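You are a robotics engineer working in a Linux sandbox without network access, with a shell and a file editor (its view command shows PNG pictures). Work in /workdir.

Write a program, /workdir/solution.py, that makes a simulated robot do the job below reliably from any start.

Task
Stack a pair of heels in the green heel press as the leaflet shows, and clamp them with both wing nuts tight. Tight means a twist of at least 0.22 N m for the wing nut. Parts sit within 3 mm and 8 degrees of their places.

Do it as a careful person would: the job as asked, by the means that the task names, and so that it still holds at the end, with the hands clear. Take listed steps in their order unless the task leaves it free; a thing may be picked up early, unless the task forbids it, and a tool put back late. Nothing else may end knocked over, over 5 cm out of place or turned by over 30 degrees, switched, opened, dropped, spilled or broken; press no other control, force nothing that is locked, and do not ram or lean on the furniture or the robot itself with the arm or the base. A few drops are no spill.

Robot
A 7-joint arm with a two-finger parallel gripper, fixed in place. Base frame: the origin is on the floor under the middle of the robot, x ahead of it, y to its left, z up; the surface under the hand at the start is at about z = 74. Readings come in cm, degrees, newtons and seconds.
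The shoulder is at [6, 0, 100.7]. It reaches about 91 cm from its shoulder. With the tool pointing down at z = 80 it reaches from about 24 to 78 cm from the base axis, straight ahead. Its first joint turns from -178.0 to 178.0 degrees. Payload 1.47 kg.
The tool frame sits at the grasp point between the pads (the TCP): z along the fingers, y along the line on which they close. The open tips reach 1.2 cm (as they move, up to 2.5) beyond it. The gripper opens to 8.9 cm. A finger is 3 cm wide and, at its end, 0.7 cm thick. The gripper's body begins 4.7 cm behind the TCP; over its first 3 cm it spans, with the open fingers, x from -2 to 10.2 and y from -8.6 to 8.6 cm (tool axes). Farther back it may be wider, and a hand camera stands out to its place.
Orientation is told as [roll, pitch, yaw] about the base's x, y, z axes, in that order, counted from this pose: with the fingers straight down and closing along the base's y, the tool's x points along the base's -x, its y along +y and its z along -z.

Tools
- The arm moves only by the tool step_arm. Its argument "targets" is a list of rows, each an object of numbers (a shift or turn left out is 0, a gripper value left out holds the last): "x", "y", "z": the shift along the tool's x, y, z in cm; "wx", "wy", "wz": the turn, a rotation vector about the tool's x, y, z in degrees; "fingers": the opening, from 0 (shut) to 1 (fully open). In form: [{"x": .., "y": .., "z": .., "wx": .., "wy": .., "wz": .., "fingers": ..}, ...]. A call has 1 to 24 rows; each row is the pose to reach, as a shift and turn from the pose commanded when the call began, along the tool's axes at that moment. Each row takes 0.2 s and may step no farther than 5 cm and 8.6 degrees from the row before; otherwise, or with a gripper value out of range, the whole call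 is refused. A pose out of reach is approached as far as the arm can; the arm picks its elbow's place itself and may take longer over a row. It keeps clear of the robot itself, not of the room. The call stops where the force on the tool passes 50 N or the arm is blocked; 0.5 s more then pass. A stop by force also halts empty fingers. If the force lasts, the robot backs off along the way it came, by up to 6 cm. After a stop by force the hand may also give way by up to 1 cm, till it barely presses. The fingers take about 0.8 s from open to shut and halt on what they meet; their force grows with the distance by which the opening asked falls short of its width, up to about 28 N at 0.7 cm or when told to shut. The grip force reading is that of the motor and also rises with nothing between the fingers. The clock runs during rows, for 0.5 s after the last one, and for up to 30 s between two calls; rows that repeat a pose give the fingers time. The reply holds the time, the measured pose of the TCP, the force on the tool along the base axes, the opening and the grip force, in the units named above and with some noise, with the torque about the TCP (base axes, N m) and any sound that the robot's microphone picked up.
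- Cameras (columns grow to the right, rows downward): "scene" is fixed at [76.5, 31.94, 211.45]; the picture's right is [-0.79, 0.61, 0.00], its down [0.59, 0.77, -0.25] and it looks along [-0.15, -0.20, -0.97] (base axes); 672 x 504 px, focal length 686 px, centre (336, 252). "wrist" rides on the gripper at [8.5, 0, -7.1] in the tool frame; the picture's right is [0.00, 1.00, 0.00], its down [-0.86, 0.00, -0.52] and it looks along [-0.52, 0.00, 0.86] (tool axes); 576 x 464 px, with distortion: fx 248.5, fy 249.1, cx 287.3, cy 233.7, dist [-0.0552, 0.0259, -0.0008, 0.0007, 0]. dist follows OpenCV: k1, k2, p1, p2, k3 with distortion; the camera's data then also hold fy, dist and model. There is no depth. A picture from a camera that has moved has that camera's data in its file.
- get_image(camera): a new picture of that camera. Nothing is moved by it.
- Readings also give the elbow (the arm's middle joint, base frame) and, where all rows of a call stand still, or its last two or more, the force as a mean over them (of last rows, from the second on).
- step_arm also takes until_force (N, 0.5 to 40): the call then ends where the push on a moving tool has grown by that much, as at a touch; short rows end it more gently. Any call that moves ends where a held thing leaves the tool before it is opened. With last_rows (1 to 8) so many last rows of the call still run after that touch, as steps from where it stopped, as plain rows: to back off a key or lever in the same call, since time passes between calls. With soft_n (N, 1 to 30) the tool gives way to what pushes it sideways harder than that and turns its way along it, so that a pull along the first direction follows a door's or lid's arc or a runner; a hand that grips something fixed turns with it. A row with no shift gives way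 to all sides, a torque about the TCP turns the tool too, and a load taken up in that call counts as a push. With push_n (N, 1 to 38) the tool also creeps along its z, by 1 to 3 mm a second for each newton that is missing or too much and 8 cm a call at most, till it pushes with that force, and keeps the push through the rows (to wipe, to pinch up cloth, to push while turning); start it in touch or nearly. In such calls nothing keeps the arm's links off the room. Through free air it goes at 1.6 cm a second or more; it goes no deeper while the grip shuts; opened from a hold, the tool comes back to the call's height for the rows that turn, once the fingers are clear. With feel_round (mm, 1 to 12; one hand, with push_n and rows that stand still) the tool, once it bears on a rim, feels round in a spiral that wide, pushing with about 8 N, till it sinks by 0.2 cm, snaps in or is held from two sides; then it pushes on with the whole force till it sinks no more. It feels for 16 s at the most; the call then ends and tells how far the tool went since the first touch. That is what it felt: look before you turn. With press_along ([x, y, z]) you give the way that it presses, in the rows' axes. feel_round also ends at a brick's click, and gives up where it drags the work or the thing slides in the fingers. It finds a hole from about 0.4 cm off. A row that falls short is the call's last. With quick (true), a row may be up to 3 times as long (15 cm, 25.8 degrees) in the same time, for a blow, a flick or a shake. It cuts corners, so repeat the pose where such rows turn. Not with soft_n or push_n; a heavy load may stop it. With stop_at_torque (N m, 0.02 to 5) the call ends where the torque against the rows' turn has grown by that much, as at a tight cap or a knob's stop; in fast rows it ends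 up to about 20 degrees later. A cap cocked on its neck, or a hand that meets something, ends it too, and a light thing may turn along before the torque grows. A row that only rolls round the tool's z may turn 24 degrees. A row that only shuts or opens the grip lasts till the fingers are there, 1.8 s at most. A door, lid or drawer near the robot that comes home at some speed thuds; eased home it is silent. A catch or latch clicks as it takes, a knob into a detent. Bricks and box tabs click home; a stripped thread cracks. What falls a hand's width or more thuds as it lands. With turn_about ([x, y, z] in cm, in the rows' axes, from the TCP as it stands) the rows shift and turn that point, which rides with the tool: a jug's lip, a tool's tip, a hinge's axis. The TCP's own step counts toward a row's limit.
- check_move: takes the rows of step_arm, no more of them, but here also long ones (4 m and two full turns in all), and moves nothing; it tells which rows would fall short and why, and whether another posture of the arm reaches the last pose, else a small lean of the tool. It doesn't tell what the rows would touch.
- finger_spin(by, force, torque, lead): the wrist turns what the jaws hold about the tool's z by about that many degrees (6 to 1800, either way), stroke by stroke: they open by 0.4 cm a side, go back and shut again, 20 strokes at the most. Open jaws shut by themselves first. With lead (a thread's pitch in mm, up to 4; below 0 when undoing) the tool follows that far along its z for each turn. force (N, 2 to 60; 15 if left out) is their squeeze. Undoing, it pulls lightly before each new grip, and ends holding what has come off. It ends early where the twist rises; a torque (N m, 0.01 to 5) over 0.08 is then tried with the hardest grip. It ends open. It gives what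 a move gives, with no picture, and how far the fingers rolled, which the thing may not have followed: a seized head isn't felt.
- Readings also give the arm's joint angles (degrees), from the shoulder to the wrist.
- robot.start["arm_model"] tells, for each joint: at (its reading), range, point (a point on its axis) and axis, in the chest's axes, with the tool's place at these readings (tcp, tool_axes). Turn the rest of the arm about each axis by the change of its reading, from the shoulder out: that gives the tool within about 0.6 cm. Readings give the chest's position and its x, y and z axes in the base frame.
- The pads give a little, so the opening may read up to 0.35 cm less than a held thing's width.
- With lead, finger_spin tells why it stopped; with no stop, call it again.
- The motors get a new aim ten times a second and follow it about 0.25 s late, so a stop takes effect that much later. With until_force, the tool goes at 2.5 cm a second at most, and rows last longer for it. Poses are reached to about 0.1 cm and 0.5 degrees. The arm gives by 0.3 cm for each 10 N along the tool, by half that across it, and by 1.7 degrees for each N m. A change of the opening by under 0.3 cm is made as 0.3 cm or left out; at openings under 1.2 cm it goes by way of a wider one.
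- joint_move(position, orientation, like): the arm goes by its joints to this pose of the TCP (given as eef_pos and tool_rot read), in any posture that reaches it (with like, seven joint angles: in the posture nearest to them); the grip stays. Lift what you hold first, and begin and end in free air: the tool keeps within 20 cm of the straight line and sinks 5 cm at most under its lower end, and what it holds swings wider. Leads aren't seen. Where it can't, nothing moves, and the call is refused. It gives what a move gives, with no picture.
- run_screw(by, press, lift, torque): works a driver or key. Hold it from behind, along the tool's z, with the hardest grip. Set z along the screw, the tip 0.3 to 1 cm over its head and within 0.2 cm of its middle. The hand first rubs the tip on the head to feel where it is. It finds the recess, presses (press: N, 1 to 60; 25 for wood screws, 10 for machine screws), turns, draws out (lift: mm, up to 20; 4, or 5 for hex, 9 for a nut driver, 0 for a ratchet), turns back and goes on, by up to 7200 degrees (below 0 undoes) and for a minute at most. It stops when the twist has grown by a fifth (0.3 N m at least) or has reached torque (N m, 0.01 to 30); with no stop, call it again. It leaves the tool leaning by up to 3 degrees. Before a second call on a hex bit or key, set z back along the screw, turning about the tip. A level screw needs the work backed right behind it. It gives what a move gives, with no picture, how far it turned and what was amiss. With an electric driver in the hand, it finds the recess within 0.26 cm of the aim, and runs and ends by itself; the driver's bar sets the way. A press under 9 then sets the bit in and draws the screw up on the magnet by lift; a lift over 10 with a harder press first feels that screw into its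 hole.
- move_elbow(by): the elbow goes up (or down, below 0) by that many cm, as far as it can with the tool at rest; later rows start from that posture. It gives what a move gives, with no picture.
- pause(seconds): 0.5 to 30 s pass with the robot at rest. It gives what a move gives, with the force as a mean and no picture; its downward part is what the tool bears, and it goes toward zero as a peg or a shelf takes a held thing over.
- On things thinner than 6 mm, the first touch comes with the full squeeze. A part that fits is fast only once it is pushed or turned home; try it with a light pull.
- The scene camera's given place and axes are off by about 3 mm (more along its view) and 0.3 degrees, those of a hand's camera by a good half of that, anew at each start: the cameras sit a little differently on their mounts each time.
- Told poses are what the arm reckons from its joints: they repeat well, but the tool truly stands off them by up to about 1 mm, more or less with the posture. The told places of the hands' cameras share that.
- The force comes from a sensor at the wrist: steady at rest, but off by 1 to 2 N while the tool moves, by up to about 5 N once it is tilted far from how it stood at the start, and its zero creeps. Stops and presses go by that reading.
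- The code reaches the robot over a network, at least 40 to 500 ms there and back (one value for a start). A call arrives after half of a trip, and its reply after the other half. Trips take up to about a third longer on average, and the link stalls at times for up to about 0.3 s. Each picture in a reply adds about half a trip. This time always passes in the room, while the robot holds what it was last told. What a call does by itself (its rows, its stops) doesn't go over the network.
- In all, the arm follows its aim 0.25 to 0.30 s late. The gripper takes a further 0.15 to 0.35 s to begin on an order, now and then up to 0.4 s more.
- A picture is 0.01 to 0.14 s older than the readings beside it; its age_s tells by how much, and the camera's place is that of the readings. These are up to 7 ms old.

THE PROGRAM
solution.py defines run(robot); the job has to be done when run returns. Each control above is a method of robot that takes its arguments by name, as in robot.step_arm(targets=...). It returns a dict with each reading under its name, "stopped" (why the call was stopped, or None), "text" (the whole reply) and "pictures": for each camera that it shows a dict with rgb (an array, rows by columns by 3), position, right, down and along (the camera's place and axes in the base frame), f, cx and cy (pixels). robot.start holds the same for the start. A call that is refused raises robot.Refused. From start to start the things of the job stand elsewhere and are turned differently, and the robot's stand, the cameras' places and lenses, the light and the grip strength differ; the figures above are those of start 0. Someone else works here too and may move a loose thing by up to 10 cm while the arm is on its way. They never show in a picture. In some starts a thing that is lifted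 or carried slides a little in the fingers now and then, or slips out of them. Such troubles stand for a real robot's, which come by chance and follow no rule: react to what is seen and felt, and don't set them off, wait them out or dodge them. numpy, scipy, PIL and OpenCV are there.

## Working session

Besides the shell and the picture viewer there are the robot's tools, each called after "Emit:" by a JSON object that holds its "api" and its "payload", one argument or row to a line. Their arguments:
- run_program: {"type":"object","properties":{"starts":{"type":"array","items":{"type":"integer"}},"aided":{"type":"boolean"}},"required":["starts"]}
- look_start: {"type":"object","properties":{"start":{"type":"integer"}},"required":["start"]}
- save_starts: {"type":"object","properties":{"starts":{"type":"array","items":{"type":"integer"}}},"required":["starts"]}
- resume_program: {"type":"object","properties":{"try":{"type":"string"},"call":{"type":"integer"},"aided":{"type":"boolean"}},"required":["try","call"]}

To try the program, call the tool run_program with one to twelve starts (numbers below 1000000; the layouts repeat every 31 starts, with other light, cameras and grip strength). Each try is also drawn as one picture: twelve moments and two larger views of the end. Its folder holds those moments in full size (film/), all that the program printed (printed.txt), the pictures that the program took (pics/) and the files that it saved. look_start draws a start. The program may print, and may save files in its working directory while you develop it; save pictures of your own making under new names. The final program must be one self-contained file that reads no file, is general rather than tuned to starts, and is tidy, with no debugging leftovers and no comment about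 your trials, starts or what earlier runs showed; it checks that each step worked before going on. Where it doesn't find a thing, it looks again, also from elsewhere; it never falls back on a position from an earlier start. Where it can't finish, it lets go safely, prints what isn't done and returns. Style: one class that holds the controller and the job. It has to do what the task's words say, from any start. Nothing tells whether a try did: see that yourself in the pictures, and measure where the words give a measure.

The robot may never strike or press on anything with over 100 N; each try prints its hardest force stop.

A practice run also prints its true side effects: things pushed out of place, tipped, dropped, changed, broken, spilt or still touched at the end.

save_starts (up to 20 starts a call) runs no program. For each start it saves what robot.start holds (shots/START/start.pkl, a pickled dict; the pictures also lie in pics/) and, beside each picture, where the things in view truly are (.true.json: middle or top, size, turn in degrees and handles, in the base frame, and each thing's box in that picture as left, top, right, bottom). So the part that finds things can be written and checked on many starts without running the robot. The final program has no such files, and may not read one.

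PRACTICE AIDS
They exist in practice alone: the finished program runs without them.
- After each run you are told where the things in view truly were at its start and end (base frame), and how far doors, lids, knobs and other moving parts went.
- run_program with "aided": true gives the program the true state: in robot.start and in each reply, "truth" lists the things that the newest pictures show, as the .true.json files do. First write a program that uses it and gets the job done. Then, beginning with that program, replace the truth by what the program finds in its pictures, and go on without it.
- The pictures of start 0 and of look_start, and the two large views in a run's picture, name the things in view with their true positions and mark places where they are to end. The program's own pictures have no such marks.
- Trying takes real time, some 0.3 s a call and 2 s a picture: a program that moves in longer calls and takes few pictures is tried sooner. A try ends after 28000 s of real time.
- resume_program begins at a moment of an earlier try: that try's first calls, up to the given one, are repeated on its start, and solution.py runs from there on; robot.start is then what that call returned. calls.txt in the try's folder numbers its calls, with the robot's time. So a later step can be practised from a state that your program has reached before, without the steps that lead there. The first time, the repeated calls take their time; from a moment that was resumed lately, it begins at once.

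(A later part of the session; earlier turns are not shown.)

```bash
cd /workdir && cat src/c_vision.py src/d_finding.py
```

```text
# ----------------------------------------------------------------------------- vision

TO_TONES = np.array([[1 / 3, 1, 0], [1 / 3, -1, 1], [1 / 3, 0, -1]], np.float32)


def make_view(picture, mount=None, tool=None, opening=None):
    """A picture with its camera. For the wrist camera the gripper's own image is masked.

    `tones` holds the logarithms of brightness, of red over green and of green over blue,
    each counted from that of the bench.
    """
    rgb = np.asarray(picture["rgb"], np.float32)
    axes = np.c_[picture["right"], picture["down"], picture["along"]]
    told = frame(Rotation.from_matrix(axes).as_matrix(), picture["position"])
    view = SimpleNamespace(
        rgb=rgb, tones=np.log(rgb + 8) @ TO_TONES, told=told, in_front=None,
        eye=told if mount is None else told @ mount,
        focal=np.array([picture["f"], picture.get("fy") or picture["f"]]),
        centre=np.array([picture["cx"], picture["cy"]]),
        lens=np.zeros(5) if picture.get("dist") is None else np.array(picture["dist"]),
        usable=np.zeros(rgb.shape[:2], np.uint8))
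    view.usable[2:-2, 2:-2] = 1
    if tool is not None:
        view.usable[int(project(view, carry(tool, [2.0, 0, -4.7]))[1]) - 22:] = 0
        for piece in finger_pieces(opening):
            hide(view, carry(tool, piece))
    view.tones -= bench_tones(view)
    return view


def bench_tones(view):
    """The usual tones of the wooden bench in a picture."""
    tones = cv2.blur(view.tones, (5, 5))[::4, ::4][view.usable[::4, ::4] > 0]
    usual = np.array([np.median(tones[:, 0]), 0.15, 0.27])
    for spread, share in ((0.13, 75), (0.09, 75), (0.06, 50), (0.05, 50)):
        wooden = (abs(tones - usual) < (0.45 if share == 50 else 2, spread, spread)).all(1)
        if wooden.sum() > 50:
            usual = np.r_[np.percentile(tones[wooden, 0], share), np.median(tones[wooden, 1:], 0)]
    return usual.astype(np.float32)


def project(view, points):
    local = (points - view.eye[:3, 3]) @ view.eye[:3, :3]
    depth = np.maximum(local[..., 2], 0.5)
    x, y = np.clip(local[..., 0] / depth, -3, 3), np.clip(local[..., 1] / depth, -3, 3)
    k1, k2, p1, p2, k3 = view.lens
    r2 = x * x + y * y
    gain = 1 + r2 * (k1 + r2 * (k2 + r2 * k3))
    bent = np.stack([x * gain + 2 * p1 * x * y + p2 * (r2 + 2 * x * x),
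                     y * gain + p1 * (r2 + 2 * y * y) + 2 * p2 * x * y], -1)
    return bent * view.focal + view.centre


def hide(view, points):
    """Mark the image of a convex body as not to be used."""
    few = points[::len(points) // 13 + 1]
    points = np.r_[points, np.linspace(few[None], few[:, None], 9).reshape(-1, 3)]
    local = carry(inverse(view.eye), points)
    points = points[np.linalg.norm(local[:, :2], axis=1) < 2.8 * local[:, 2]]
    if len(points) > 2:
        hull = cv2.convexHull(project(view, points).round().astype(np.int32))
        cv2.fillConvexPoly(view.usable, hull, 0)
        cv2.polylines(view.usable, [hull], True, 0, 5)


def hide_thing(view, kind, pose, margin=0.0):
    for piece in MODELS[kind].pieces:
        points = carry(pose, piece)
        hide(view, points + margin * unit((points - points.mean(0)) * (1, 1, 0)))


def copy(view, in_front=None):
    """The same view with a mask of its own, and with the solids that may hide what is sought."""
    return SimpleNamespace(**{**vars(view), "usable": view.usable.copy(), "in_front": in_front})


def sample(image, pixels, how=cv2.INTER_LINEAR):
    """Image values at an array of pixel positions; zero outside the image."""
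    pixels = np.asarray(pixels, np.float32)
    rows = pixels.reshape(-1, pixels.shape[-2], 2)
    return cv2.remap(image, rows, None, how).reshape(pixels.shape[:-1] + image.shape[2:])


def in_sight(view, points):
    seen = sample(view.usable, project(view, points), cv2.INTER_NEAREST) > 0
    if view.in_front is not None:
        rays = points + np.multiply.outer((0.6, 1.3, 2.2, 3.4), unit(view.eye[:3, 3] - points))
        seen &= (gaps(rays.reshape(-1, 3), view.in_front) > 0).reshape(4, -1).all(0)
    return seen


def plan_view(view, centre, half, cell):
    """The picture as seen from straight above, on the level plane through `centre`."""
    count = int(round(half / cell))
    steps = np.arange(-count, count + 1) * cell
    points = np.asarray(centre) + np.stack(np.broadcast_arrays(steps, steps[:, None], 0.0), -1)
    pixels = project(view, points)
    per_cell = cell * view.focal[0] / (view.eye[2, 3] - centre[2])
    tones = cv2.GaussianBlur(view.tones, (0, 0), max(0.4 * per_cell, 0.4))
    return sample(tones, pixels), sample(view.usable, pixels, cv2.INTER_NEAREST) > 0, points


def silhouette(pieces, eye):
    """Samples along the outline of a group of convex pieces, as seen from `eye`."""
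    ahead = unit(-eye)
    side = unit(np.cross(ahead, UP + (0.13, 0.07, 0)))
    axes = np.c_[side, np.cross(side, ahead), ahead]

    def flatten(points):
        local = (points - eye) @ axes
        return local[:, :2] / local[:, 2:] * np.linalg.norm(eye)

    hulls = [ConvexHull(flatten(piece)) for piece in pieces]
    rims = []
    for piece, hull in zip(pieces, hulls):
        rim = trace(piece[hull.vertices], 0.15, facing=-ahead)
        for other in hulls:
            if other is not hull:
                depth = flatten(rim[:, :3]) @ other.equations[:, :2].T + other.equations[:, 2]
                rim = rim[depth.max(1) > 0.06]
        rims.append(rim)
    return np.concatenate(rims)


def visible_edges(view, kind, pose):
    """The edge samples of a thing that face the camera, in the thing's own frame."""
    model = MODELS[kind]
    eye = carry(inverse(pose), view.eye[:3, 3])
    facing = (unit(eye - model.edges[:, :3]) * model.edges[:, 6:9]).sum(1)
    if kind == NUT:
        return np.r_[silhouette(model.pieces, eye), model.edges[facing > 0.4]]
    if view.in_front is not None:
        holes = model.edges[(facing > 0.3) & (model.edges[:, 9] == HOLE)]
        return np.r_[silhouette(model.pieces, eye)[::2], holes]
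    return model.edges[facing > 0.1]


def find_edges(view, points, tangents, styles, reach):
    """Search across each predicted edge: its pixel normal, the offset found and the contrast."""
    pixels = project(view, points)
    along = unit(project(view, points + 0.02 * tangents) - pixels)
    normals = np.c_[-along[:, 1], along[:, 0]]
    steps = np.arange(-np.ceil(reach) - 2, np.ceil(reach) + 2.1, 0.5)
    lines = pixels[:, None] + steps[:, None] * normals[:, None]
    colours = sum(sample(view.rgb, lines + k * along[:, None]) for k in (-0.8, 0, 0.8)) / 3
    scale = colours.mean((1, 2))[:, None] + 25
    rise = colours[:, 5:-3] - colours[:, 3:-5]
    grey = colours.mean(2)
    contrast = np.sqrt(rise.mean(2) ** 2 + 6 * rise.var(2))
    contrast = np.where(styles[:, None] == HOLE, rise.mean(2), contrast)
    ridge = grey[:, 4:-4] - (grey[:, :-8] + grey[:, 8:]) / 2
    contrast = np.where(styles[:, None] == LINE, ridge, contrast) / scale
    steps = steps[4:-4]
    before, here, after = contrast[:, :-2], contrast[:, 1:-1], contrast[:, 2:]
    peaks = np.where((here >= before) & (here > after), np.maximum(here, 0), 0)
    best = (np.sqrt(peaks) * np.exp(-(steps[1:-1] / reach) ** 2)).argmax(1)
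    pick = np.arange(len(best)), best
    bulge = np.minimum(before[pick] + after[pick] - 2 * here[pick], -1e-9)
    offsets = steps[1:-1][best] + np.clip(0.25 * (before[pick] - after[pick]) / bulge, -0.3, 0.3)
    return normals, offsets, peaks[pick]


def measure_edges(view, kind, pose, reach):
    """Edge points in sight, their offsets, contrasts, pixels per cm of shift and styles."""
    edges = visible_edges(view, kind, pose)
    edges = edges[in_sight(view, carry(pose, edges[:, :3]))] if len(edges) else edges
    if len(edges) < 8:
        return None
    points = carry(pose, edges[:, :3])
    normals, offsets, contrast = find_edges(view, points, edges[:, 3:6] @ pose[:3, :3].T,
                                            edges[:, 9], reach)
    moved = project(view, points[:, None] + 0.01 * np.eye(3)) - project(view, points)[:, None]
    return points, offsets, contrast, np.einsum("nij,nj->ni", moved, normals) * 100, edges[:, 9]


def fit(views, kind, pose, spread, axes=np.eye(3), reaches=(5, 3.5, 2.5, 2, 2), mount_spread=None):
    """Move a thing's pose until its edges lie on those in the pictures.

    `spread` tells how far each shift and turn, along `axes`, may be off beforehand.
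    With `mount_spread` the camera's place on the wrist is fitted too and set in the views.
    """
    spreads = np.r_[spread, np.zeros(6) if mount_spread is None else mount_spread] + 1e-5
    values = np.zeros(12)
    pivot = frame(axes, pose[:3, 3])
    if mount_spread is not None:
        values[6:] = untwist(inverse(views[0].told) @ views[0].eye)
    current = pose
    for reach in reaches:
        rows, offsets, weights = [], [], []
        for view in views:
            measured = measure_edges(view, kind, current, reach)
            if measured is None:
                continue
            points, offset, contrast, slope, _ = measured
            about_thing = np.radians(np.cross(points - current[:3, 3], slope))
            about_eye = np.radians(np.cross(points - view.eye[:3, 3], slope))
            rows.append(np.c_[slope @ axes, about_thing @ axes,
                              -slope @ view.eye[:3, :3], -about_eye @ view.eye[:3, :3]])
            offsets.append(offset)
            weights.append(contrast ** 2 / (contrast ** 2 + 0.06 ** 2))
        if not rows:
            break
        rows, offsets, weights = map(np.concatenate, (rows, offsets, weights))
        step = np.zeros(12)
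        for tolerance in (reach, reach / 2, reach / 4, reach / 5):
            trust = weights / (1 + ((offsets - rows @ step) / tolerance) ** 2) ** 2
            step = np.linalg.solve((rows.T * trust) @ rows + np.diag(spreads ** -2),
                                   (rows.T * trust) @ offsets - values / spreads ** 2)
        values += step
        current = pivot @ twist(values[:6]) @ inverse(pivot) @ pose
        if mount_spread is not None:
            for view in views:
                view.eye = view.told @ twist(values[6:])
    return current


def support(view, kind, pose, style=None):
    """The share of a thing's edges in sight that the picture bears out, and the share in sight."""
    measured = measure_edges(view, kind, pose, 2.5)
    if measured is None:
        return 0.0, 0.0
    _, offsets, contrast, _, styles = measured
    agree = np.clip(contrast / 0.05 - 0.3, 0, 1) * np.exp(-offsets ** 2)
    all_styles = visible_edges(view, kind, pose)[:, 9]
    if style is not None:
        agree, all_styles = agree[styles == style], all_styles[all_styles == style]
    return agree.sum() / max(len(agree), 1), len(agree) / max(len(all_styles), 1)


def edge_field(tones, seen):
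    """For twelve directions, how clearly an edge runs that way at each cell of a plan view."""
    tones = tones * np.array([1, 1.6, 1.6], np.float32)
    dx, dy = (cv2.Sobel(tones, cv2.CV_32F, *order, scale=0.125) for order in ((1, 0), (0, 1)))
    xx, yy, xy = (dx * dx).sum(2), (dy * dy).sum(2), (dx * dy).sum(2)
    gain = cv2.erode(seen.astype(np.uint8), np.ones((3, 3))) / (xx + yy + np.float32(0.05 ** 2))
    return [((yy - xx) * np.float32(np.cos(angle)) - xy * np.float32(2 * np.sin(angle))) * gain
            for angle in np.radians(np.arange(0, 360, 30))]


def sweep(field, cell, outlines, margin):
    """Slide outlines (points and tangents) over an edge field: best score and outline per cell."""
    size = field[0].shape[0] - 2 * margin
    best, which = np.full((size, size), -1, np.float32), np.zeros((size, size), int)
    for index, (points, tangents) in enumerate(outlines):
        cells = np.clip(np.round(points[:, :2] / cell).astype(int), -margin, margin) + margin
        ways = np.round(np.degrees(np.arctan2(tangents[:, 1], tangents[:, 0])) / 15).astype(int)
        total = np.zeros((size, size), np.float32)
        for (column, row), way in zip(cells.tolist(), (ways % 12).tolist()):
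            total += field[way][row:row + size, column:column + size]
        total /= len(cells)
        which[total > best] = index
        best = np.maximum(best, total)
    return best, which


def summits(score, least, spacing, count):
    """Rows and columns of the highest local maxima of a score map."""
    top = cv2.dilate(score, np.ones((2 * spacing + 1,) * 2))
    rows, columns = np.nonzero((score >= top) & (score > least))
    return [(rows[i], columns[i]) for i in np.argsort(-score[rows, columns])[:count]]


# ---------------------------------------------------------------------------- finding

def ramp(values, zero, one):
    return np.clip((values - zero) / (one - zero), 0, 1)


def heights(kind, pose):
    return carry(pose, MODELS[kind].skin)[:, 2]


def spot_press(view):
    """Likely poses of the press, best first: green patches of its size and shape."""
    cell = 0.5
    tones, seen, points = plan_view(view, (30, 0, BENCH_Z + PLATE_TOP), 80, cell)
    green = ramp(tones[..., 1], -0.19, -0.29) * ramp(tones[..., 2], -0.38, -0.3)
    green = np.where(seen, green, 0).astype(np.float32)
    middle = (len(green) - 1) / 2
    best, best_yaw = np.zeros_like(green), np.zeros_like(green)
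    for yaw in range(0, 180, 3):
        aligned = cv2.getRotationMatrix2D((middle, middle), yaw, 1)
        turned = cv2.warpAffine(green, aligned, green.shape)
        inner, outer = (cv2.boxFilter(turned, -1, size, normalize=False)
                        for size in ((51, 19), (59, 27)))
        score = cv2.warpAffine((2 * inner - outer) / (51 * 19), aligned, green.shape,
                               flags=cv2.WARP_INVERSE_MAP | cv2.INTER_LINEAR)
        best_yaw[score > best] = yaw
        best = np.maximum(best, score)
    return [(best[at], shift(*points[at][:2], BENCH_Z) @ turn(Z, best_yaw[at]))
            for at in summits(best, 0.25, 20, 3)]


def confirm_press(view, guess):
    """The press's pose, the right way round, if its white heel outlines show near the guess."""
    poses = [fit([view], PRESS, guess @ shift(x, y) @ turn(Z, yaw), (1, 1, 0.05, 0, 0, 3),
                 reaches=(7, 5, 3.5, 2.5, 2))
             for x, y, yaw in product((0, -1, 1), (0, -1, 1), (0, 180))]
    best = max(poses, key=lambda pose: support(view, PRESS, pose)[0])
    return best if support(view, PRESS, best)[0] > 0.5 else None


def spot_leaflets(views, press):
    """Poses of the cards that stand behind the press: paper within an outline, none round it."""
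    lower = np.linspace(-19, 19, 12)[:, None] * (1, 0, 0) + (0, 0, 0.7)
    slope = np.array([0, 0.5, 0.866])
    side = np.linspace(1, 16, 8)[:, None] * slope + (21, 0, 0.7)
    rims = [(lower, 0.9 * slope), (side, (-0.9, 0, 0)), (side * (-1, 1, 1), (0.9, 0, 0))]
    places = box(np.arange(-80, 30, 0.75), np.arange(9, 30, 0.75), (0,))
    papers = [(ramp(tones[..., 2], -0.1, -0.18) * ramp(tones[..., 0], -0.9, -0.6))
              for tones in (cv2.GaussianBlur(view.tones, (0, 0), 1.2) for view in views)]
< truncated lines 312-366 >
...ker than a level one."""
    gap = tones - MODELS[kind].colour
    gap[..., 0] -= shaded * np.clip(gap[..., 0], -0.5, 0.1)
    return np.linalg.norm(gap / (0.35, 0.12, 0.13), axis=-1)


def sighting(view, kind, pose):
    """A part as one picture shows it; `trust` tells how well, and how much of it, is seen."""
    agree, seen = support(view, kind, pose)
    if kind == NUT:
        sound = agree > 0.45 and brass_overlap(view, pose) > 0.55
    else:
        holes, holes_seen = support(view, kind, pose, HOLE)
        sound = (agree > (0.55 if kind in LAYERS else 0.68) and holes > 0.35 and holes_seen > 0.4
                 and colour_gap(face_tones(view, kind, pose), kind) < 2.4)
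    return SimpleNamespace(kind=kind, pose=pose, views=[view], agree=agree, fallen=False,
                           trust=agree * seen if sound and seen > 0.5 else 0.0)


def unseen(kind, pose, fallen=False):
    """A part that is taken to be at a pose; a `fallen` one may lie on or against anything."""
    return SimpleNamespace(kind=kind, pose=pose, views=[], fallen=fallen,
                           trust=0.5 if fallen else 0.1)


def settle_flat(views, kind, pose):
    """Fit a flat part as lying level, or as propped up on something if that fits clearly better."""
    reaches = (6, 5, 3.5, 2.5, 2, 2)
    flat = fit(views, kind, pose, (0.5, 0.5, 0.05, 0, 0, 8), reaches=reaches)
    propped = fit(views, kind, flat, (0.5, 0.5, 0.7, 4, 6, 3), flat[:3, :3], reaches)
    gain = np.mean([support(v, kind, propped)[0] - support(v, kind, flat)[0] for v in views])
    propped = raised(propped, max(0, BENCH_Z - 0.05 - heights(kind, propped).min()))
    moved = abs(heights(kind, propped) - heights(kind, flat)).max()
    return propped if (gain > 0.02 if kind == CAUL else gain > 0.1 and moved > 0.4) else flat


def spot_bars(view, kind, centre, half, bottoms):
    found = [sighting(view, kind, settle_flat([view], kind, pose)) for bottom in bottoms
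             for pose in outline_places(view, [kind], centre, half, bottom + MODELS[kind].thickness,
                                        range(0, 180, 2), 0.25, 0.35, 3)
             if colour_gap(face_tones(view, kind, pose), kind) < 3]
    return sorted((part for part in found if part.trust), key=lambda part: -part.trust)[:1]


def spot_layers(view, centre, half, bottom):
    found = []
    for pose in outline_places(view, LAYERS, centre, half, bottom + LAYER_THICKNESS,
                               range(0, 360, 15), 0.2, 0.38, 25):
        tones = face_tones(view, LAYERS[-1], pose)
        kind = min(LAYERS, key=lambda kind: colour_gap(tones, kind))
        if colour_gap(tones, kind) < 2.6 and all(apart(pose, part.pose) > 3 for part in found):
            part = sighting(view, kind, settle_flat([view], kind, pose))
            if part.trust:
                found.append(part)
    return found


def brass(view):
    """How much each pixel looks like brass."""
    if not hasattr(view, "brass"):
        _, red, yellow = np.moveaxis(cv2.GaussianBlur(view.tones, (0, 0), 0.7), 2, 0)
        likeness = ramp(yellow - 0.9 * red, 0.17, 0.3) * ramp(yellow, 0.15, 0.3)
        view.brass = cv2.morphologyEx(likeness, cv2.MORPH_CLOSE, np.ones((3, 3)))
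    return view.brass * view.usable


def nut_image(view, pose, corner, size):
    image = np.zeros((size, size), np.uint8)
    for piece in MODELS[NUT].pieces:
        pixels = (project(view, carry(pose, piece)) - corner) * 16
        cv2.fillConvexPoly(image, cv2.convexHull(pixels.astype(np.int32)), 1, shift=4)
    return image


def nut_window(view, pose):
    """Corner and size of a square of the picture round a nut."""
    middle = carry(pose, (0, 0, 1.1))
    half = int(3.6 * view.focal[0] / ((middle - view.eye[:3, 3]) @ view.eye[:3, 2]).clip(5))
    return project(view, middle).round() - half, 2 * half + 1


def cut_out(image, corner, size):
    return cv2.warpAffine(image, np.c_[np.eye(2), -corner], (size, size))


def brass_overlap(view, pose):
    window = nut_window(view, pose)
    drawn = nut_image(view, pose, *window) * cut_out(view.usable, *window)
    seen = cut_out(brass(view), *window)
    return (drawn * seen).sum() / max(np.maximum(drawn, seen).sum(), 1)


def on_level(view, pixel, height):
    """The point at a given height that shows at a pixel."""
    ray = cv2.undistortPoints(np.array([[(pixel - view.centre) / view.focal]]), np.eye(3),
                              view.lens)[0, 0]
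    ray = view.eye[:3, :3] @ np.r_[ray, 1]
    return view.eye[:3, 3] + ray * (height - view.eye[2, 3]) / min(ray[2], -1e-3)


UPRIGHT = np.eye(4)
ON_ITS_SIDE = shift(0, 1.15, HUB_RADIUS) @ turn(X, 90)
WINGS_DOWN = shift(0, 0.33, 0) @ turn(X, 121) @ shift(0, HUB_RADIUS, -HUB_HEIGHT)
ON_ITS_HEAD = shift(z=WING[:, 1].max()) @ turn(X, 180)
NUT_RESTS = (UPRIGHT, ON_ITS_SIDE, WINGS_DOWN, ON_ITS_HEAD, ON_ITS_SIDE @ turn(Z, 18),
             ON_ITS_SIDE @ turn(Z, -18))


def under_nut(pose):
    """The level frame under a nut's middle, from which its rests are counted."""
    x, y, _ = carry(pose, (0, 0, 1.15))
    bottom = min(carry(pose, piece)[:, 2].min() for piece in MODELS[NUT].pieces)
    if not 45 < tilt(pose) < 160:
        return shift(x, y, bottom) @ turn(Z, heading(pose))
    return shift(x, y, bottom) @ turn(Z, np.degrees(np.arctan2(pose[0, 2], -pose[1, 2])))


def settle_nut(views, unders):
    """The pose that fits best among all the ways in which a nut may rest on some frames."""
    poses = [fit(views, NUT, under @ rest, (0.4, 0.4, 0.05, 0, 0, 10))
             for under, rest in product(unders, NUT_RESTS)]
    return max(poses, key=lambda pose: sum(support(view, NUT, pose)[0] for view in views))


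def nut_places(view, centre, half, bottom):
    """For each patch of brass, the frames on which a nut would cover it in each of its rests."""
    _, _, stats, middles = cv2.connectedComponentsWithStats((brass(view) > 0.5).astype(np.uint8))
    for area, middle in zip(stats[1:, cv2.CC_STAT_AREA], middles[1:]):
        x, y, _ = point = on_level(view, middle, bottom + 1)
        size = area * ((point - view.eye[:3, 3]) @ view.eye[:3, 2] / view.focal[0]) ** 2
        if not 1.8 < size < 14 or abs(point[:2] - centre[:2]).max() > half:
            continue
        unders = []
        for rest in NUT_RESTS[:4]:
            poses = []
            for yaw in range(0, 360, 15):
                pose = shift(x, y, bottom) @ turn(Z, yaw) @ rest
                corner, width = nut_window(view, pose)
                drawn = np.argwhere(nut_image(view, pose, corner, width)).mean(0)[::-1] + corner
                poses.append(shift(*(point - on_level(view, drawn, bottom + 1))) @ pose)
            unders.append(max(poses, key=lambda pose: brass_overlap(view, pose)) @ inverse(rest))
        yield unders


def spot_nuts(view, centre, half, bottom):
    found = []
    for unders in nut_places(view, centre, half, bottom):
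        part = sighting(view, NUT, settle_nut([view], unders))
        if part.trust and all(apart(part.pose, other.pose) > 2 for other in found):
            found.append(part)
    return found


def leaning_places(view, kind, centre, half):
    """Poses at which one face of a flat part, tilted any way and at any height, matches edges."""
    cell, rim = 0.3, MODELS[kind].top[::2, :6] * (1, 1, 0, 1, 1, 0)
    yaws = range(0, 360, 15) if kind in LAYERS else range(0, 180, 2)
    ways = range(0, 180, 30) if kind in LAYERS else [0]
    warps = [size * turn(Z, yaw - way)[:3, :3] * (1, squash, 1) @ turn(Z, way)[:3, :3]
             for size, squash, yaw, way in product((0.92, 1.02, 1.13), (1.13, 1, 0.85, 0.7, 0.55),
                                                   yaws, ways) if squash != 1 or way == 0]
    outlines = [(rim[:, :3] @ warp.T, rim[:, 3:] @ warp.T) for warp in warps]
    margin = int(1.3 * abs(rim).max() / cell) + 1
    tones, seen, points = plan_view(view, centre, half + margin * cell, cell)
    coloured = cv2.dilate(ramp(colour_gap(tones, kind, True), 1.9, 1.3), np.ones((5, 5)))
    field = edge_field(tones, seen) * coloured.astype(np.float32)
    score, which = sweep(field, cell, outlines, margin)
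    for row, column in summits(score, 0.25, 2, 40):
        matched = points[row + margin, column + margin] + outlines[which[row, column]][0]
        matched = carry(inverse(view.eye), matched)
        _, turns, shifts, _ = cv2.solvePnPGeneric(
            rim[:, :3].copy(), matched[:, :2] / matched[:, 2:], np.eye(3), None,
            flags=cv2.SOLVEPNP_IPPE)
        for rotation, origin in zip(turns, shifts):
            yield (view.eye @ twist(np.r_[origin.ravel(), np.degrees(rotation.ravel())])
                   @ shift(z=-MODELS[kind].thickness))


def has_its_colour(view, kind, pose):
    """Whether a part's colour shows at a pose, in whatever light falls on it there."""
    if kind == NUT:
        return brass_overlap(view, pose) > 0.4
    return colour_gap(face_tones(view, kind, pose), kind, True) < 1.8


def has_room(kind, pose, obstacles):
    """Whether a part could be at a pose without being inside the bench or a known thing."""
    skin = carry(pose, MODELS[kind].skin)
    core = 0.6 * skin + 0.4 * skin.mean(0)
    return skin[:, 2].min() > BENCH_Z - 0.4 and gaps(core, obstacles).min() > -0.25


def borne_out(views, kind, pose):
    """The share of a part's edges in sight that several pictures bear out."""
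    agree, seen = np.array([support(view, kind, pose) for view in views]).T
    return agree @ seen / (seen.sum() + 0.3)


def lies_plainly(kind, pose):
    """Whether a part rests on the bench alone."""
    return heights(kind, pose).min() < BENCH_Z + 0.3 and (kind == NUT or tilt(pose) < 2.5)


def fallen_places(view, kind, centre):
    """Rough poses of a part that lies anyhow near a place, as one picture suggests them."""
    if kind == NUT:
        poses = (under @ rest for bottom in (0, PLATE_TOP, 4.5, BAR_TOP)
                 for unders in nut_places(view, centre, 14, BENCH_Z + bottom)
                 for under, rest in zip(unders, NUT_RESTS))
    else:
        poses = leaning_places(view, kind, centre, 14)
    poses = (pose for pose in poses if has_its_colour(view, kind, pose))
    return [shift(*depth * unit(pose[:3, 3] - view.eye[:3, 3])) @ pose
            for pose in islice(poses, 32 if kind == NUT else 10) for depth in (-0.6, 0.6)]


def spot_fallen(views, kind, centre, seats, obstacles, chance):
    """The pose of a part that lies anyhow near a place, from pictures on all sides; or None."""
    views = [copy(view, obstacles) for view in views]

    def rated(guess):
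        pose = fit(views, kind, guess, (1, 1, 1, 12, 12, 12), reaches=(9, 7, 5, 4, 3, 2.5, 2))
        coloured = sum(has_its_colour(view, kind, pose) for view in views) > 1
        sound = coloured and has_room(kind, pose, obstacles)
        return SimpleNamespace(pose=pose, agree=borne_out(views, kind, pose) if sound else 0)

    if kind == NUT:
        seats = [raised(seat, -0.3) @ turn(Z, yaw) for seat in seats for yaw in range(0, 180, 30)]
    guesses = seats + [guess for view in views for guess in fallen_places(view, kind, centre)]
    found = [rated(guess) for guess in guesses]
    for index, jolt in enumerate(chance.normal(0, (0.6, 0.6, 0.4, 12, 12, 25), (60, 6))):
        found.sort(key=lambda entry: -entry.agree)
        if not found or found[0].agree > 0.7:
            break
        found.append(rated(found[index % 3 % len(found)].pose @ twist(jolt)))
    best = max(found, key=lambda entry: entry.agree, default=None)
    if best is None or best.agree < 0.48:
        return None
    if kind != NUT and best.pose[2, 2] < 0:
        return best.pose @ shift(z=MODELS[kind].thickness) @ turn(Y, 180)
    return best.pose


def sharpness(part):
    """How good a sighting is: much of the part seen, and from near by."""
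    if not part.views:
        return 0.0
    return part.trust / np.linalg.norm(part.views[-1].eye[:3, 3] - part.pose[:3, 3])


def better_of(old, new):
    """What to believe of a part that is sighted again near its known place."""
    view, sharper = new.views[-1], max(old, new, key=sharpness)
    if old.kind not in LAYERS and old.views:
        views = old.views[-2:] + [view]
        if old.kind == NUT:
            pose = settle_nut(views, [under_nut(old.pose), under_nut(new.pose)])
        else:
            pose = settle_flat(views, old.kind, sharper.pose)
        both = sighting(view, old.kind, pose)
        if both.trust and both.agree > new.agree - 0.15:
            both.trust, both.views = max(old.trust, new.trust), views
            return both
    return new if sharpness(new) > 0.8 * sharpness(old) or apart(old.pose, new.pose) > 0.8 else old


def lingers(view, part):
    """Whether a part's colour still shows at its known place."""
    if part.kind == NUT:
        return brass_overlap(view, part.pose) > 0.3
    return colour_gap(face_tones(view, part.kind, part.pose), part.kind) < 1.1


def looks_bare(tones, seen):
    """The cells of a plan view that have the bench's colour and no sharp edge."""
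    slope = np.hypot(*(cv2.Sobel(tones[..., 0], cv2.CV_32F, *order, scale=0.125)
                       for order in ((1, 0), (0, 1))))
    odd = ((abs(tones[..., 1:]) > 0.085).any(2) | (slope > 0.11)) & seen
    odd = cv2.morphologyEx(odd.astype(np.uint8), cv2.MORPH_CLOSE, np.ones((3, 3)))
    return cv2.morphologyEx(odd, cv2.MORPH_OPEN, np.ones((3, 3))) == 0


def displacement(kind, first, second):
    """How far any point of a part is from its place in another pose."""
    skin = MODELS[kind].skin
    return np.linalg.norm(carry(first, skin) - carry(second, skin), axis=1).max()


def fit_in_hand(view, kind, tool, grip):
    """The pose of a held part and how well the picture bears it out; a slide counts against it."""
    kind, pads, known = AS_HELD.get(kind, kind), tool @ shift(z=1.9), tool @ grip
    slides = sorted(product((0, -0.6, 0.6), (0, 0.6, -0.6), (0, -18, 18)), key=np.count_nonzero)
    tries = [(known, (3, 2.5, 2, 2))]
    tries += [(pads @ shift(x, 0, z) @ turn(Y, swing) @ inverse(pads) @ known,
               (12, 9, 6, 4, 3, 2.5, 2)) for x, z, swing in slides]
    best = 0.0, known, 0.0
    for index, (guess, reaches) in enumerate(tries):
        pose = fit([view], kind, guess, (0.4, 0.2, 0.15, 2, 4, 5), tool[:3, :3], reaches)
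        agree, seen = support(view, kind, pose)
        score = agree - 0.1 * displacement(kind, pose, known)
        if score > best[0] and seen > 0.2:
            best = score, pose, agree
        if best[0] > 0.7 and index:
            break
    return best[1:]


def seat_support(views, part):
    """How well some pictures, on average, bear out that a part lies on its seat."""
    if colour_gap(face_tones(views[0], part.kind, part.pose), part.kind) > 4:
        return 0.0
    pose = fit(views, part.kind, part.pose, (0.15, 0.15, 0.1, 0, 0, 2), reaches=(3, 2.5, 2, 2))
    return np.mean([support(view, part.kind, pose)[0] for view in views])
```

```bash
cd /workdir && ls runs/053_start226/pics | grep png | tr '\n' ' '; echo; awk '$2>430 && $2<680' runs/053_start226/calls.txt | grep -n get_image | tr '\n' ';'
```

```text
000_scene.png 000_wrist.png 002_scene.png 003_wrist.png 005_wrist.png 008_wrist.png 010_wrist.png 013_wrist.png 016_wrist.png 018_wrist.png 021_wrist.png 023_wrist.png 026_wrist.png 036_wrist.png 042_wrist.png 044_wrist.png 053_wrist.png 058_wrist.png 062_wrist.png 072_wrist.png 077_wrist.png 086_wrist.png 090_wrist.png 092_wrist.png 102_wrist.png 105_wrist.png 114_wrist.png 116_wrist.png 126_wrist.png 130_wrist.png 132_wrist.png 141_wrist.png 143_wrist.png 152_wrist.png 157_wrist.png 159_wrist.png 161_wrist.png 169_wrist.png 172_wrist.png 181_wrist.png 188_wrist.png 190_wrist.png 199_wrist.png 203_wrist.png 205_wrist.png 214_wrist.png 217_wrist.png 220_wrist.png 229_wrist.png 233_wrist.png 241_wrist.png 243_wrist.png 252_wrist.png 256_wrist.png 258_wrist.png 265_wrist.png 268_wrist.png 276_wrist.png 280_wrist.png 282_wrist.png 290_wrist.png 293_wrist.png 295_wrist.png 304_wrist.png 308_wrist.png 311_wrist.png 315_wrist.png 318_wrist.png 321_wrist.png 323_wrist.png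 325_wrist.png 328_wrist.png 335_wrist.png 343_wrist.png 345_wrist.png 353_wrist.png 356_wrist.png 359_wrist.png 363_wrist.png 366_wrist.png 369_wrist.png 378_wrist.png 382_wrist.png 384_wrist.png 390_wrist.png 393_wrist.png 395_wrist.png 404_wrist.png 408_wrist.png 415_wrist.png 417_wrist.png 425_wrist.png 429_wrist.png 436_wrist.png 439_wrist.png 441_wrist.png 450_wrist.png 457_wrist.png 459_wrist.png 461_wrist.png 472_wrist.png 475_wrist.png 478_wrist.png 481_wrist.png 484_wrist.png 486_wrist.png 488_wrist.png 497_wrist.png 503_wrist.png 505_wrist.png 507_wrist.png 515_wrist.png 518_wrist.png 520_wrist.png 531_wrist.png 537_wrist.png 546_wrist.png 554_wrist.png 556_wrist.png 559_wrist.png 568_wrist.png 575_wrist.png 577_wrist.png 579_wrist.png 587_wrist.png 590_wrist.png 
2:244 431.1 s get_image;9:251 444.0 s get_image;12:254 448.9 s get_image;14:256 455.1 s get_image;22:264 468.7 s get_image;26:268 475.8 s get_image;29:271 481.4 s get_image;32:274 485.6 s get_image;35:277 490.4 s get_image;38:280 496.3 s get_image;40:282 500.6 s get_image;42:284 504.2 s get_image;44:286 510.4 s get_image;51:293 521.0 s get_image;59:301 534.5 s get_image;61:303 537.0 s get_image;68:310 556.1 s get_image;71:313 562.3 s get_image;74:316 566.9 s get_image;77:319 573.0 s get_image;80:322 578.8 s get_image;83:325 596.0 s get_image;91:333 609.8 s get_image;95:337 615.1 s get_image;97:339 616.4 s get_image;103:345 626.1 s get_image;106:348 630.8 s get_image;108:350 634.0 s get_image;116:358 646.6 s get_image;120:362 650.3 s get_image;127:369 662.7 s get_image;129:371 665.1 s get_image;136:378 675.4 s get_image;140:382 679.9 s get_image;
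```

```bash
cd /workdir && cat > t46.py <<'E'
import sys,cv2,glob,numpy as np
d=sys.argv[1]; ns=sys.argv[2:]
ims=[]
for n in ns:
    f=glob.glob(f'runs/{d}/pics/{int(n):03d}_*.png')[0]
    im=cv2.imread(f); im=cv2.resize(im,(432,348)); im=np.clip(255*(im/255.)**.8,0,255).astype(np.uint8)
    cv2.putText(im,n,(5,20),0,.7,(0,255,255),2); ims.append(im)
while len(ims)%4: ims.append(np.zeros_like(ims[0]))
cv2.imwrite('v/a.png',np.vstack([np.hstack(ims[i:i+4]) for i in range(0,len(ims),4)]))
E
python3 t46.py 053_start226 282 290 293 295 304 308 311 315 318 321 323 325 328 335 343 345
```

```text
(no output)
```

View /workdir/v/a.png

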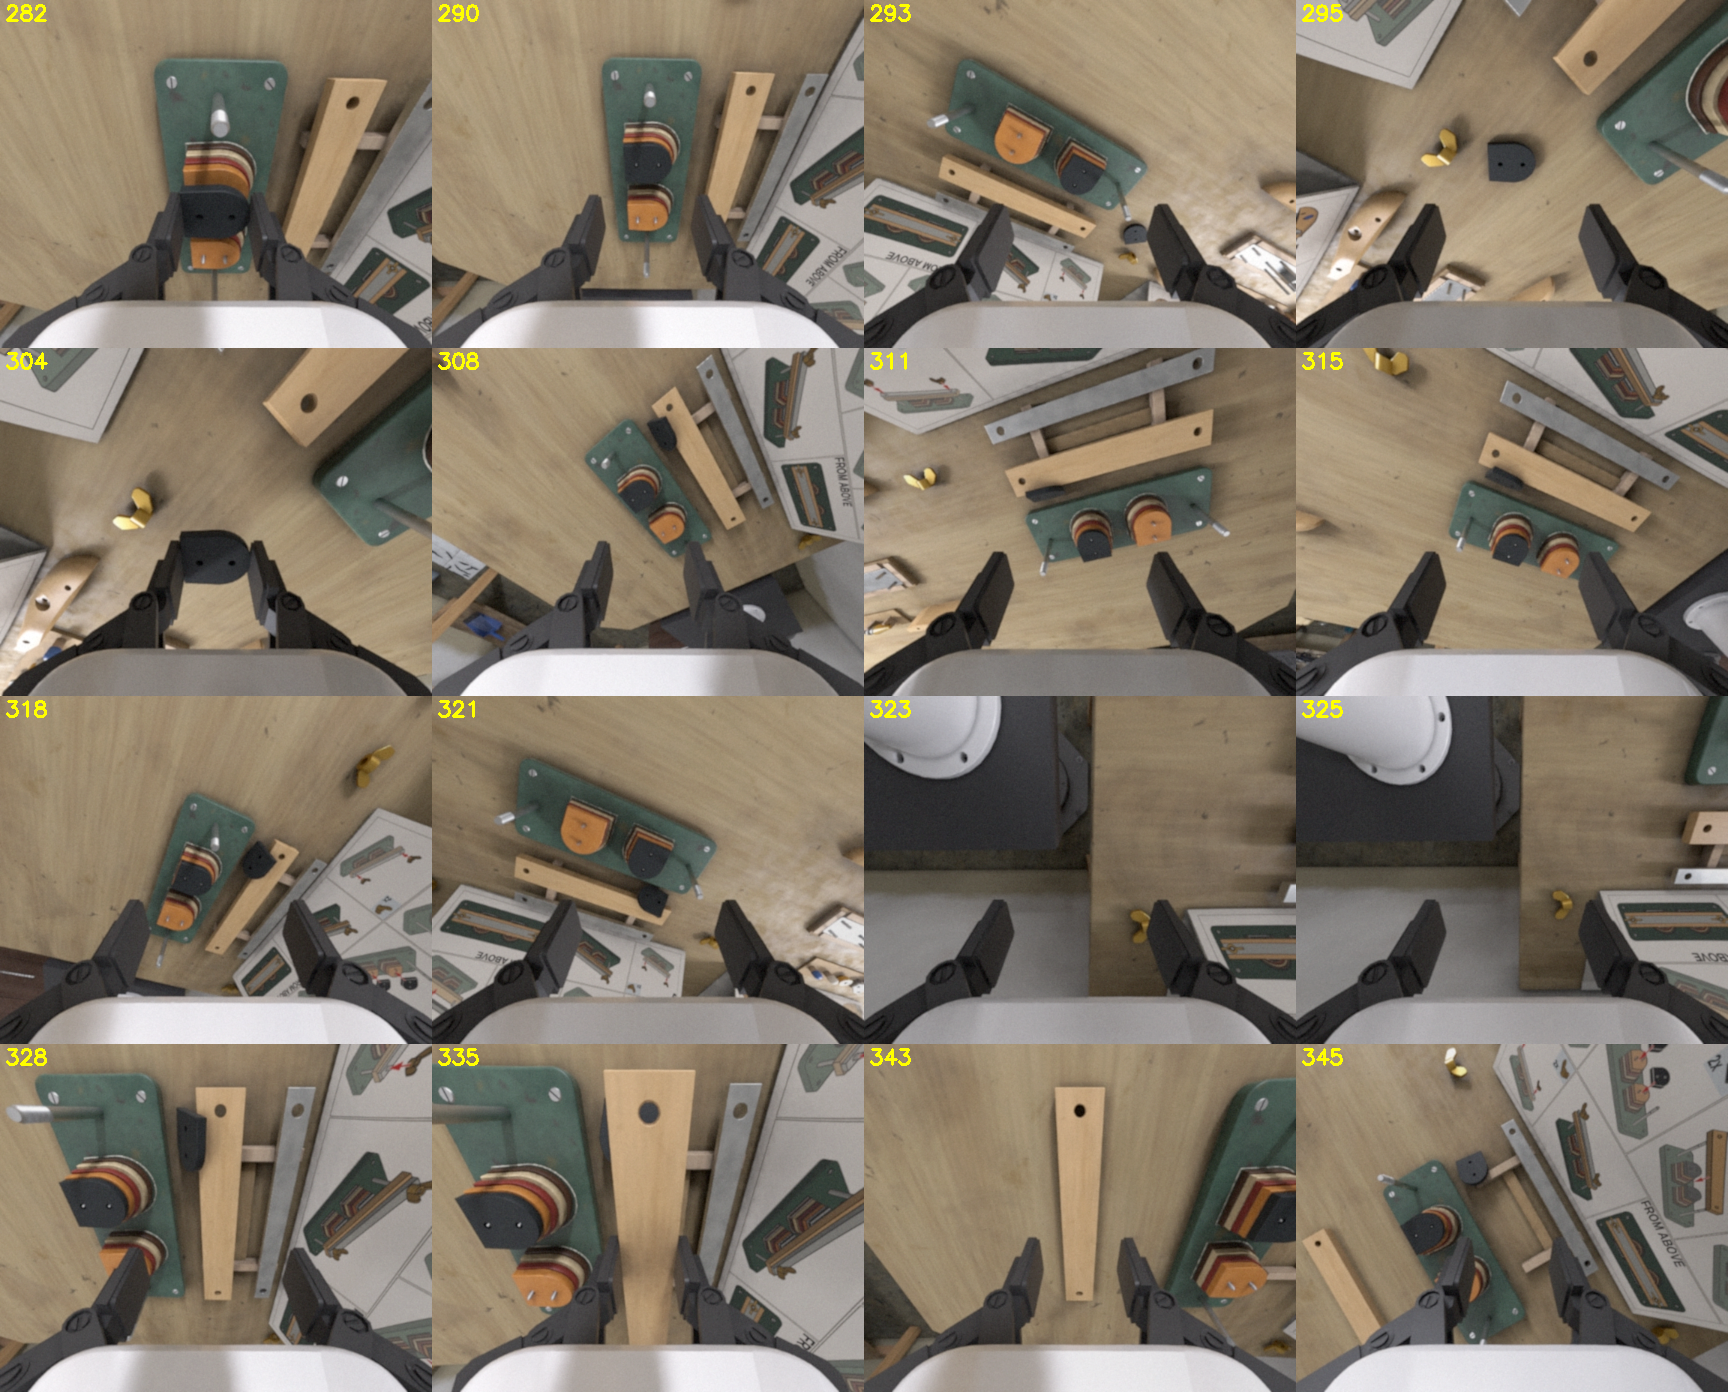

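```bash
cd /workdir && python3 t46.py 053_start226 345 353 356 359 363 366 369 378 382 384 390 393
```

```text
(no output)
```

View /workdir/v/a.png

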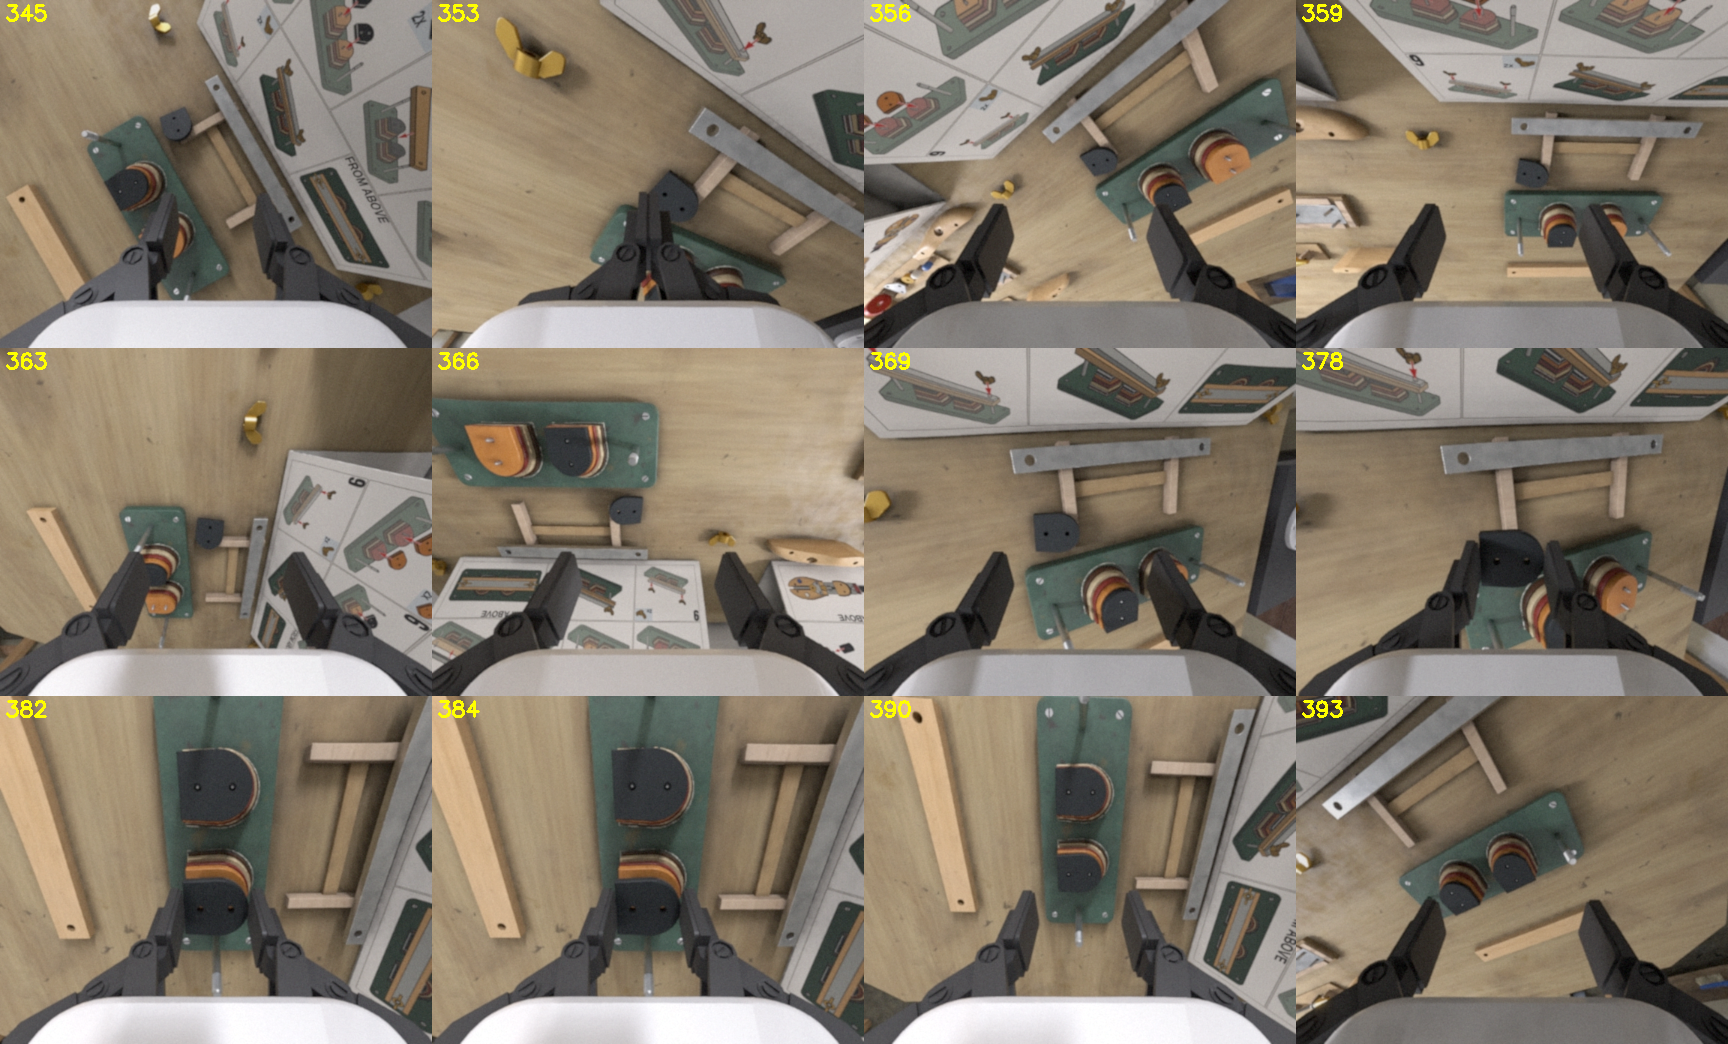

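```bash
cd /workdir && python3 - <<'E'
import cv2,numpy as np
d='runs/053_start226/pics/'
def c(n,x,y,h=65):
    im=cv2.imread(d+f'{n:03d}_wrist.png')[y-h:y+h,x-h:x+h]
    im=np.clip(255*(im/140.)**.8,0,255).astype(np.uint8)
    im=cv2.resize(im,None,fx=4,fy=4,interpolation=cv2.INTER_CUBIC); cv2.putText(im,str(n),(5,20),0,.7,(0,255,255),2); return im
cv2.imwrite('v/a.png',np.vstack([np.hstack([c(295,287,215),c(304,287,280),c(282,287,280)]),np.hstack([c(369,255,245),c(378,287,280),c(384,287,280)])]))
E
ls start0 start0/pics; cat start0/pics/000_scene.true.json 2>/dev/null | head -30
```

```text
start0:
pics

start0/pics:
000_scene.json
000_scene.png
000_wrist.json
000_wrist.png
```

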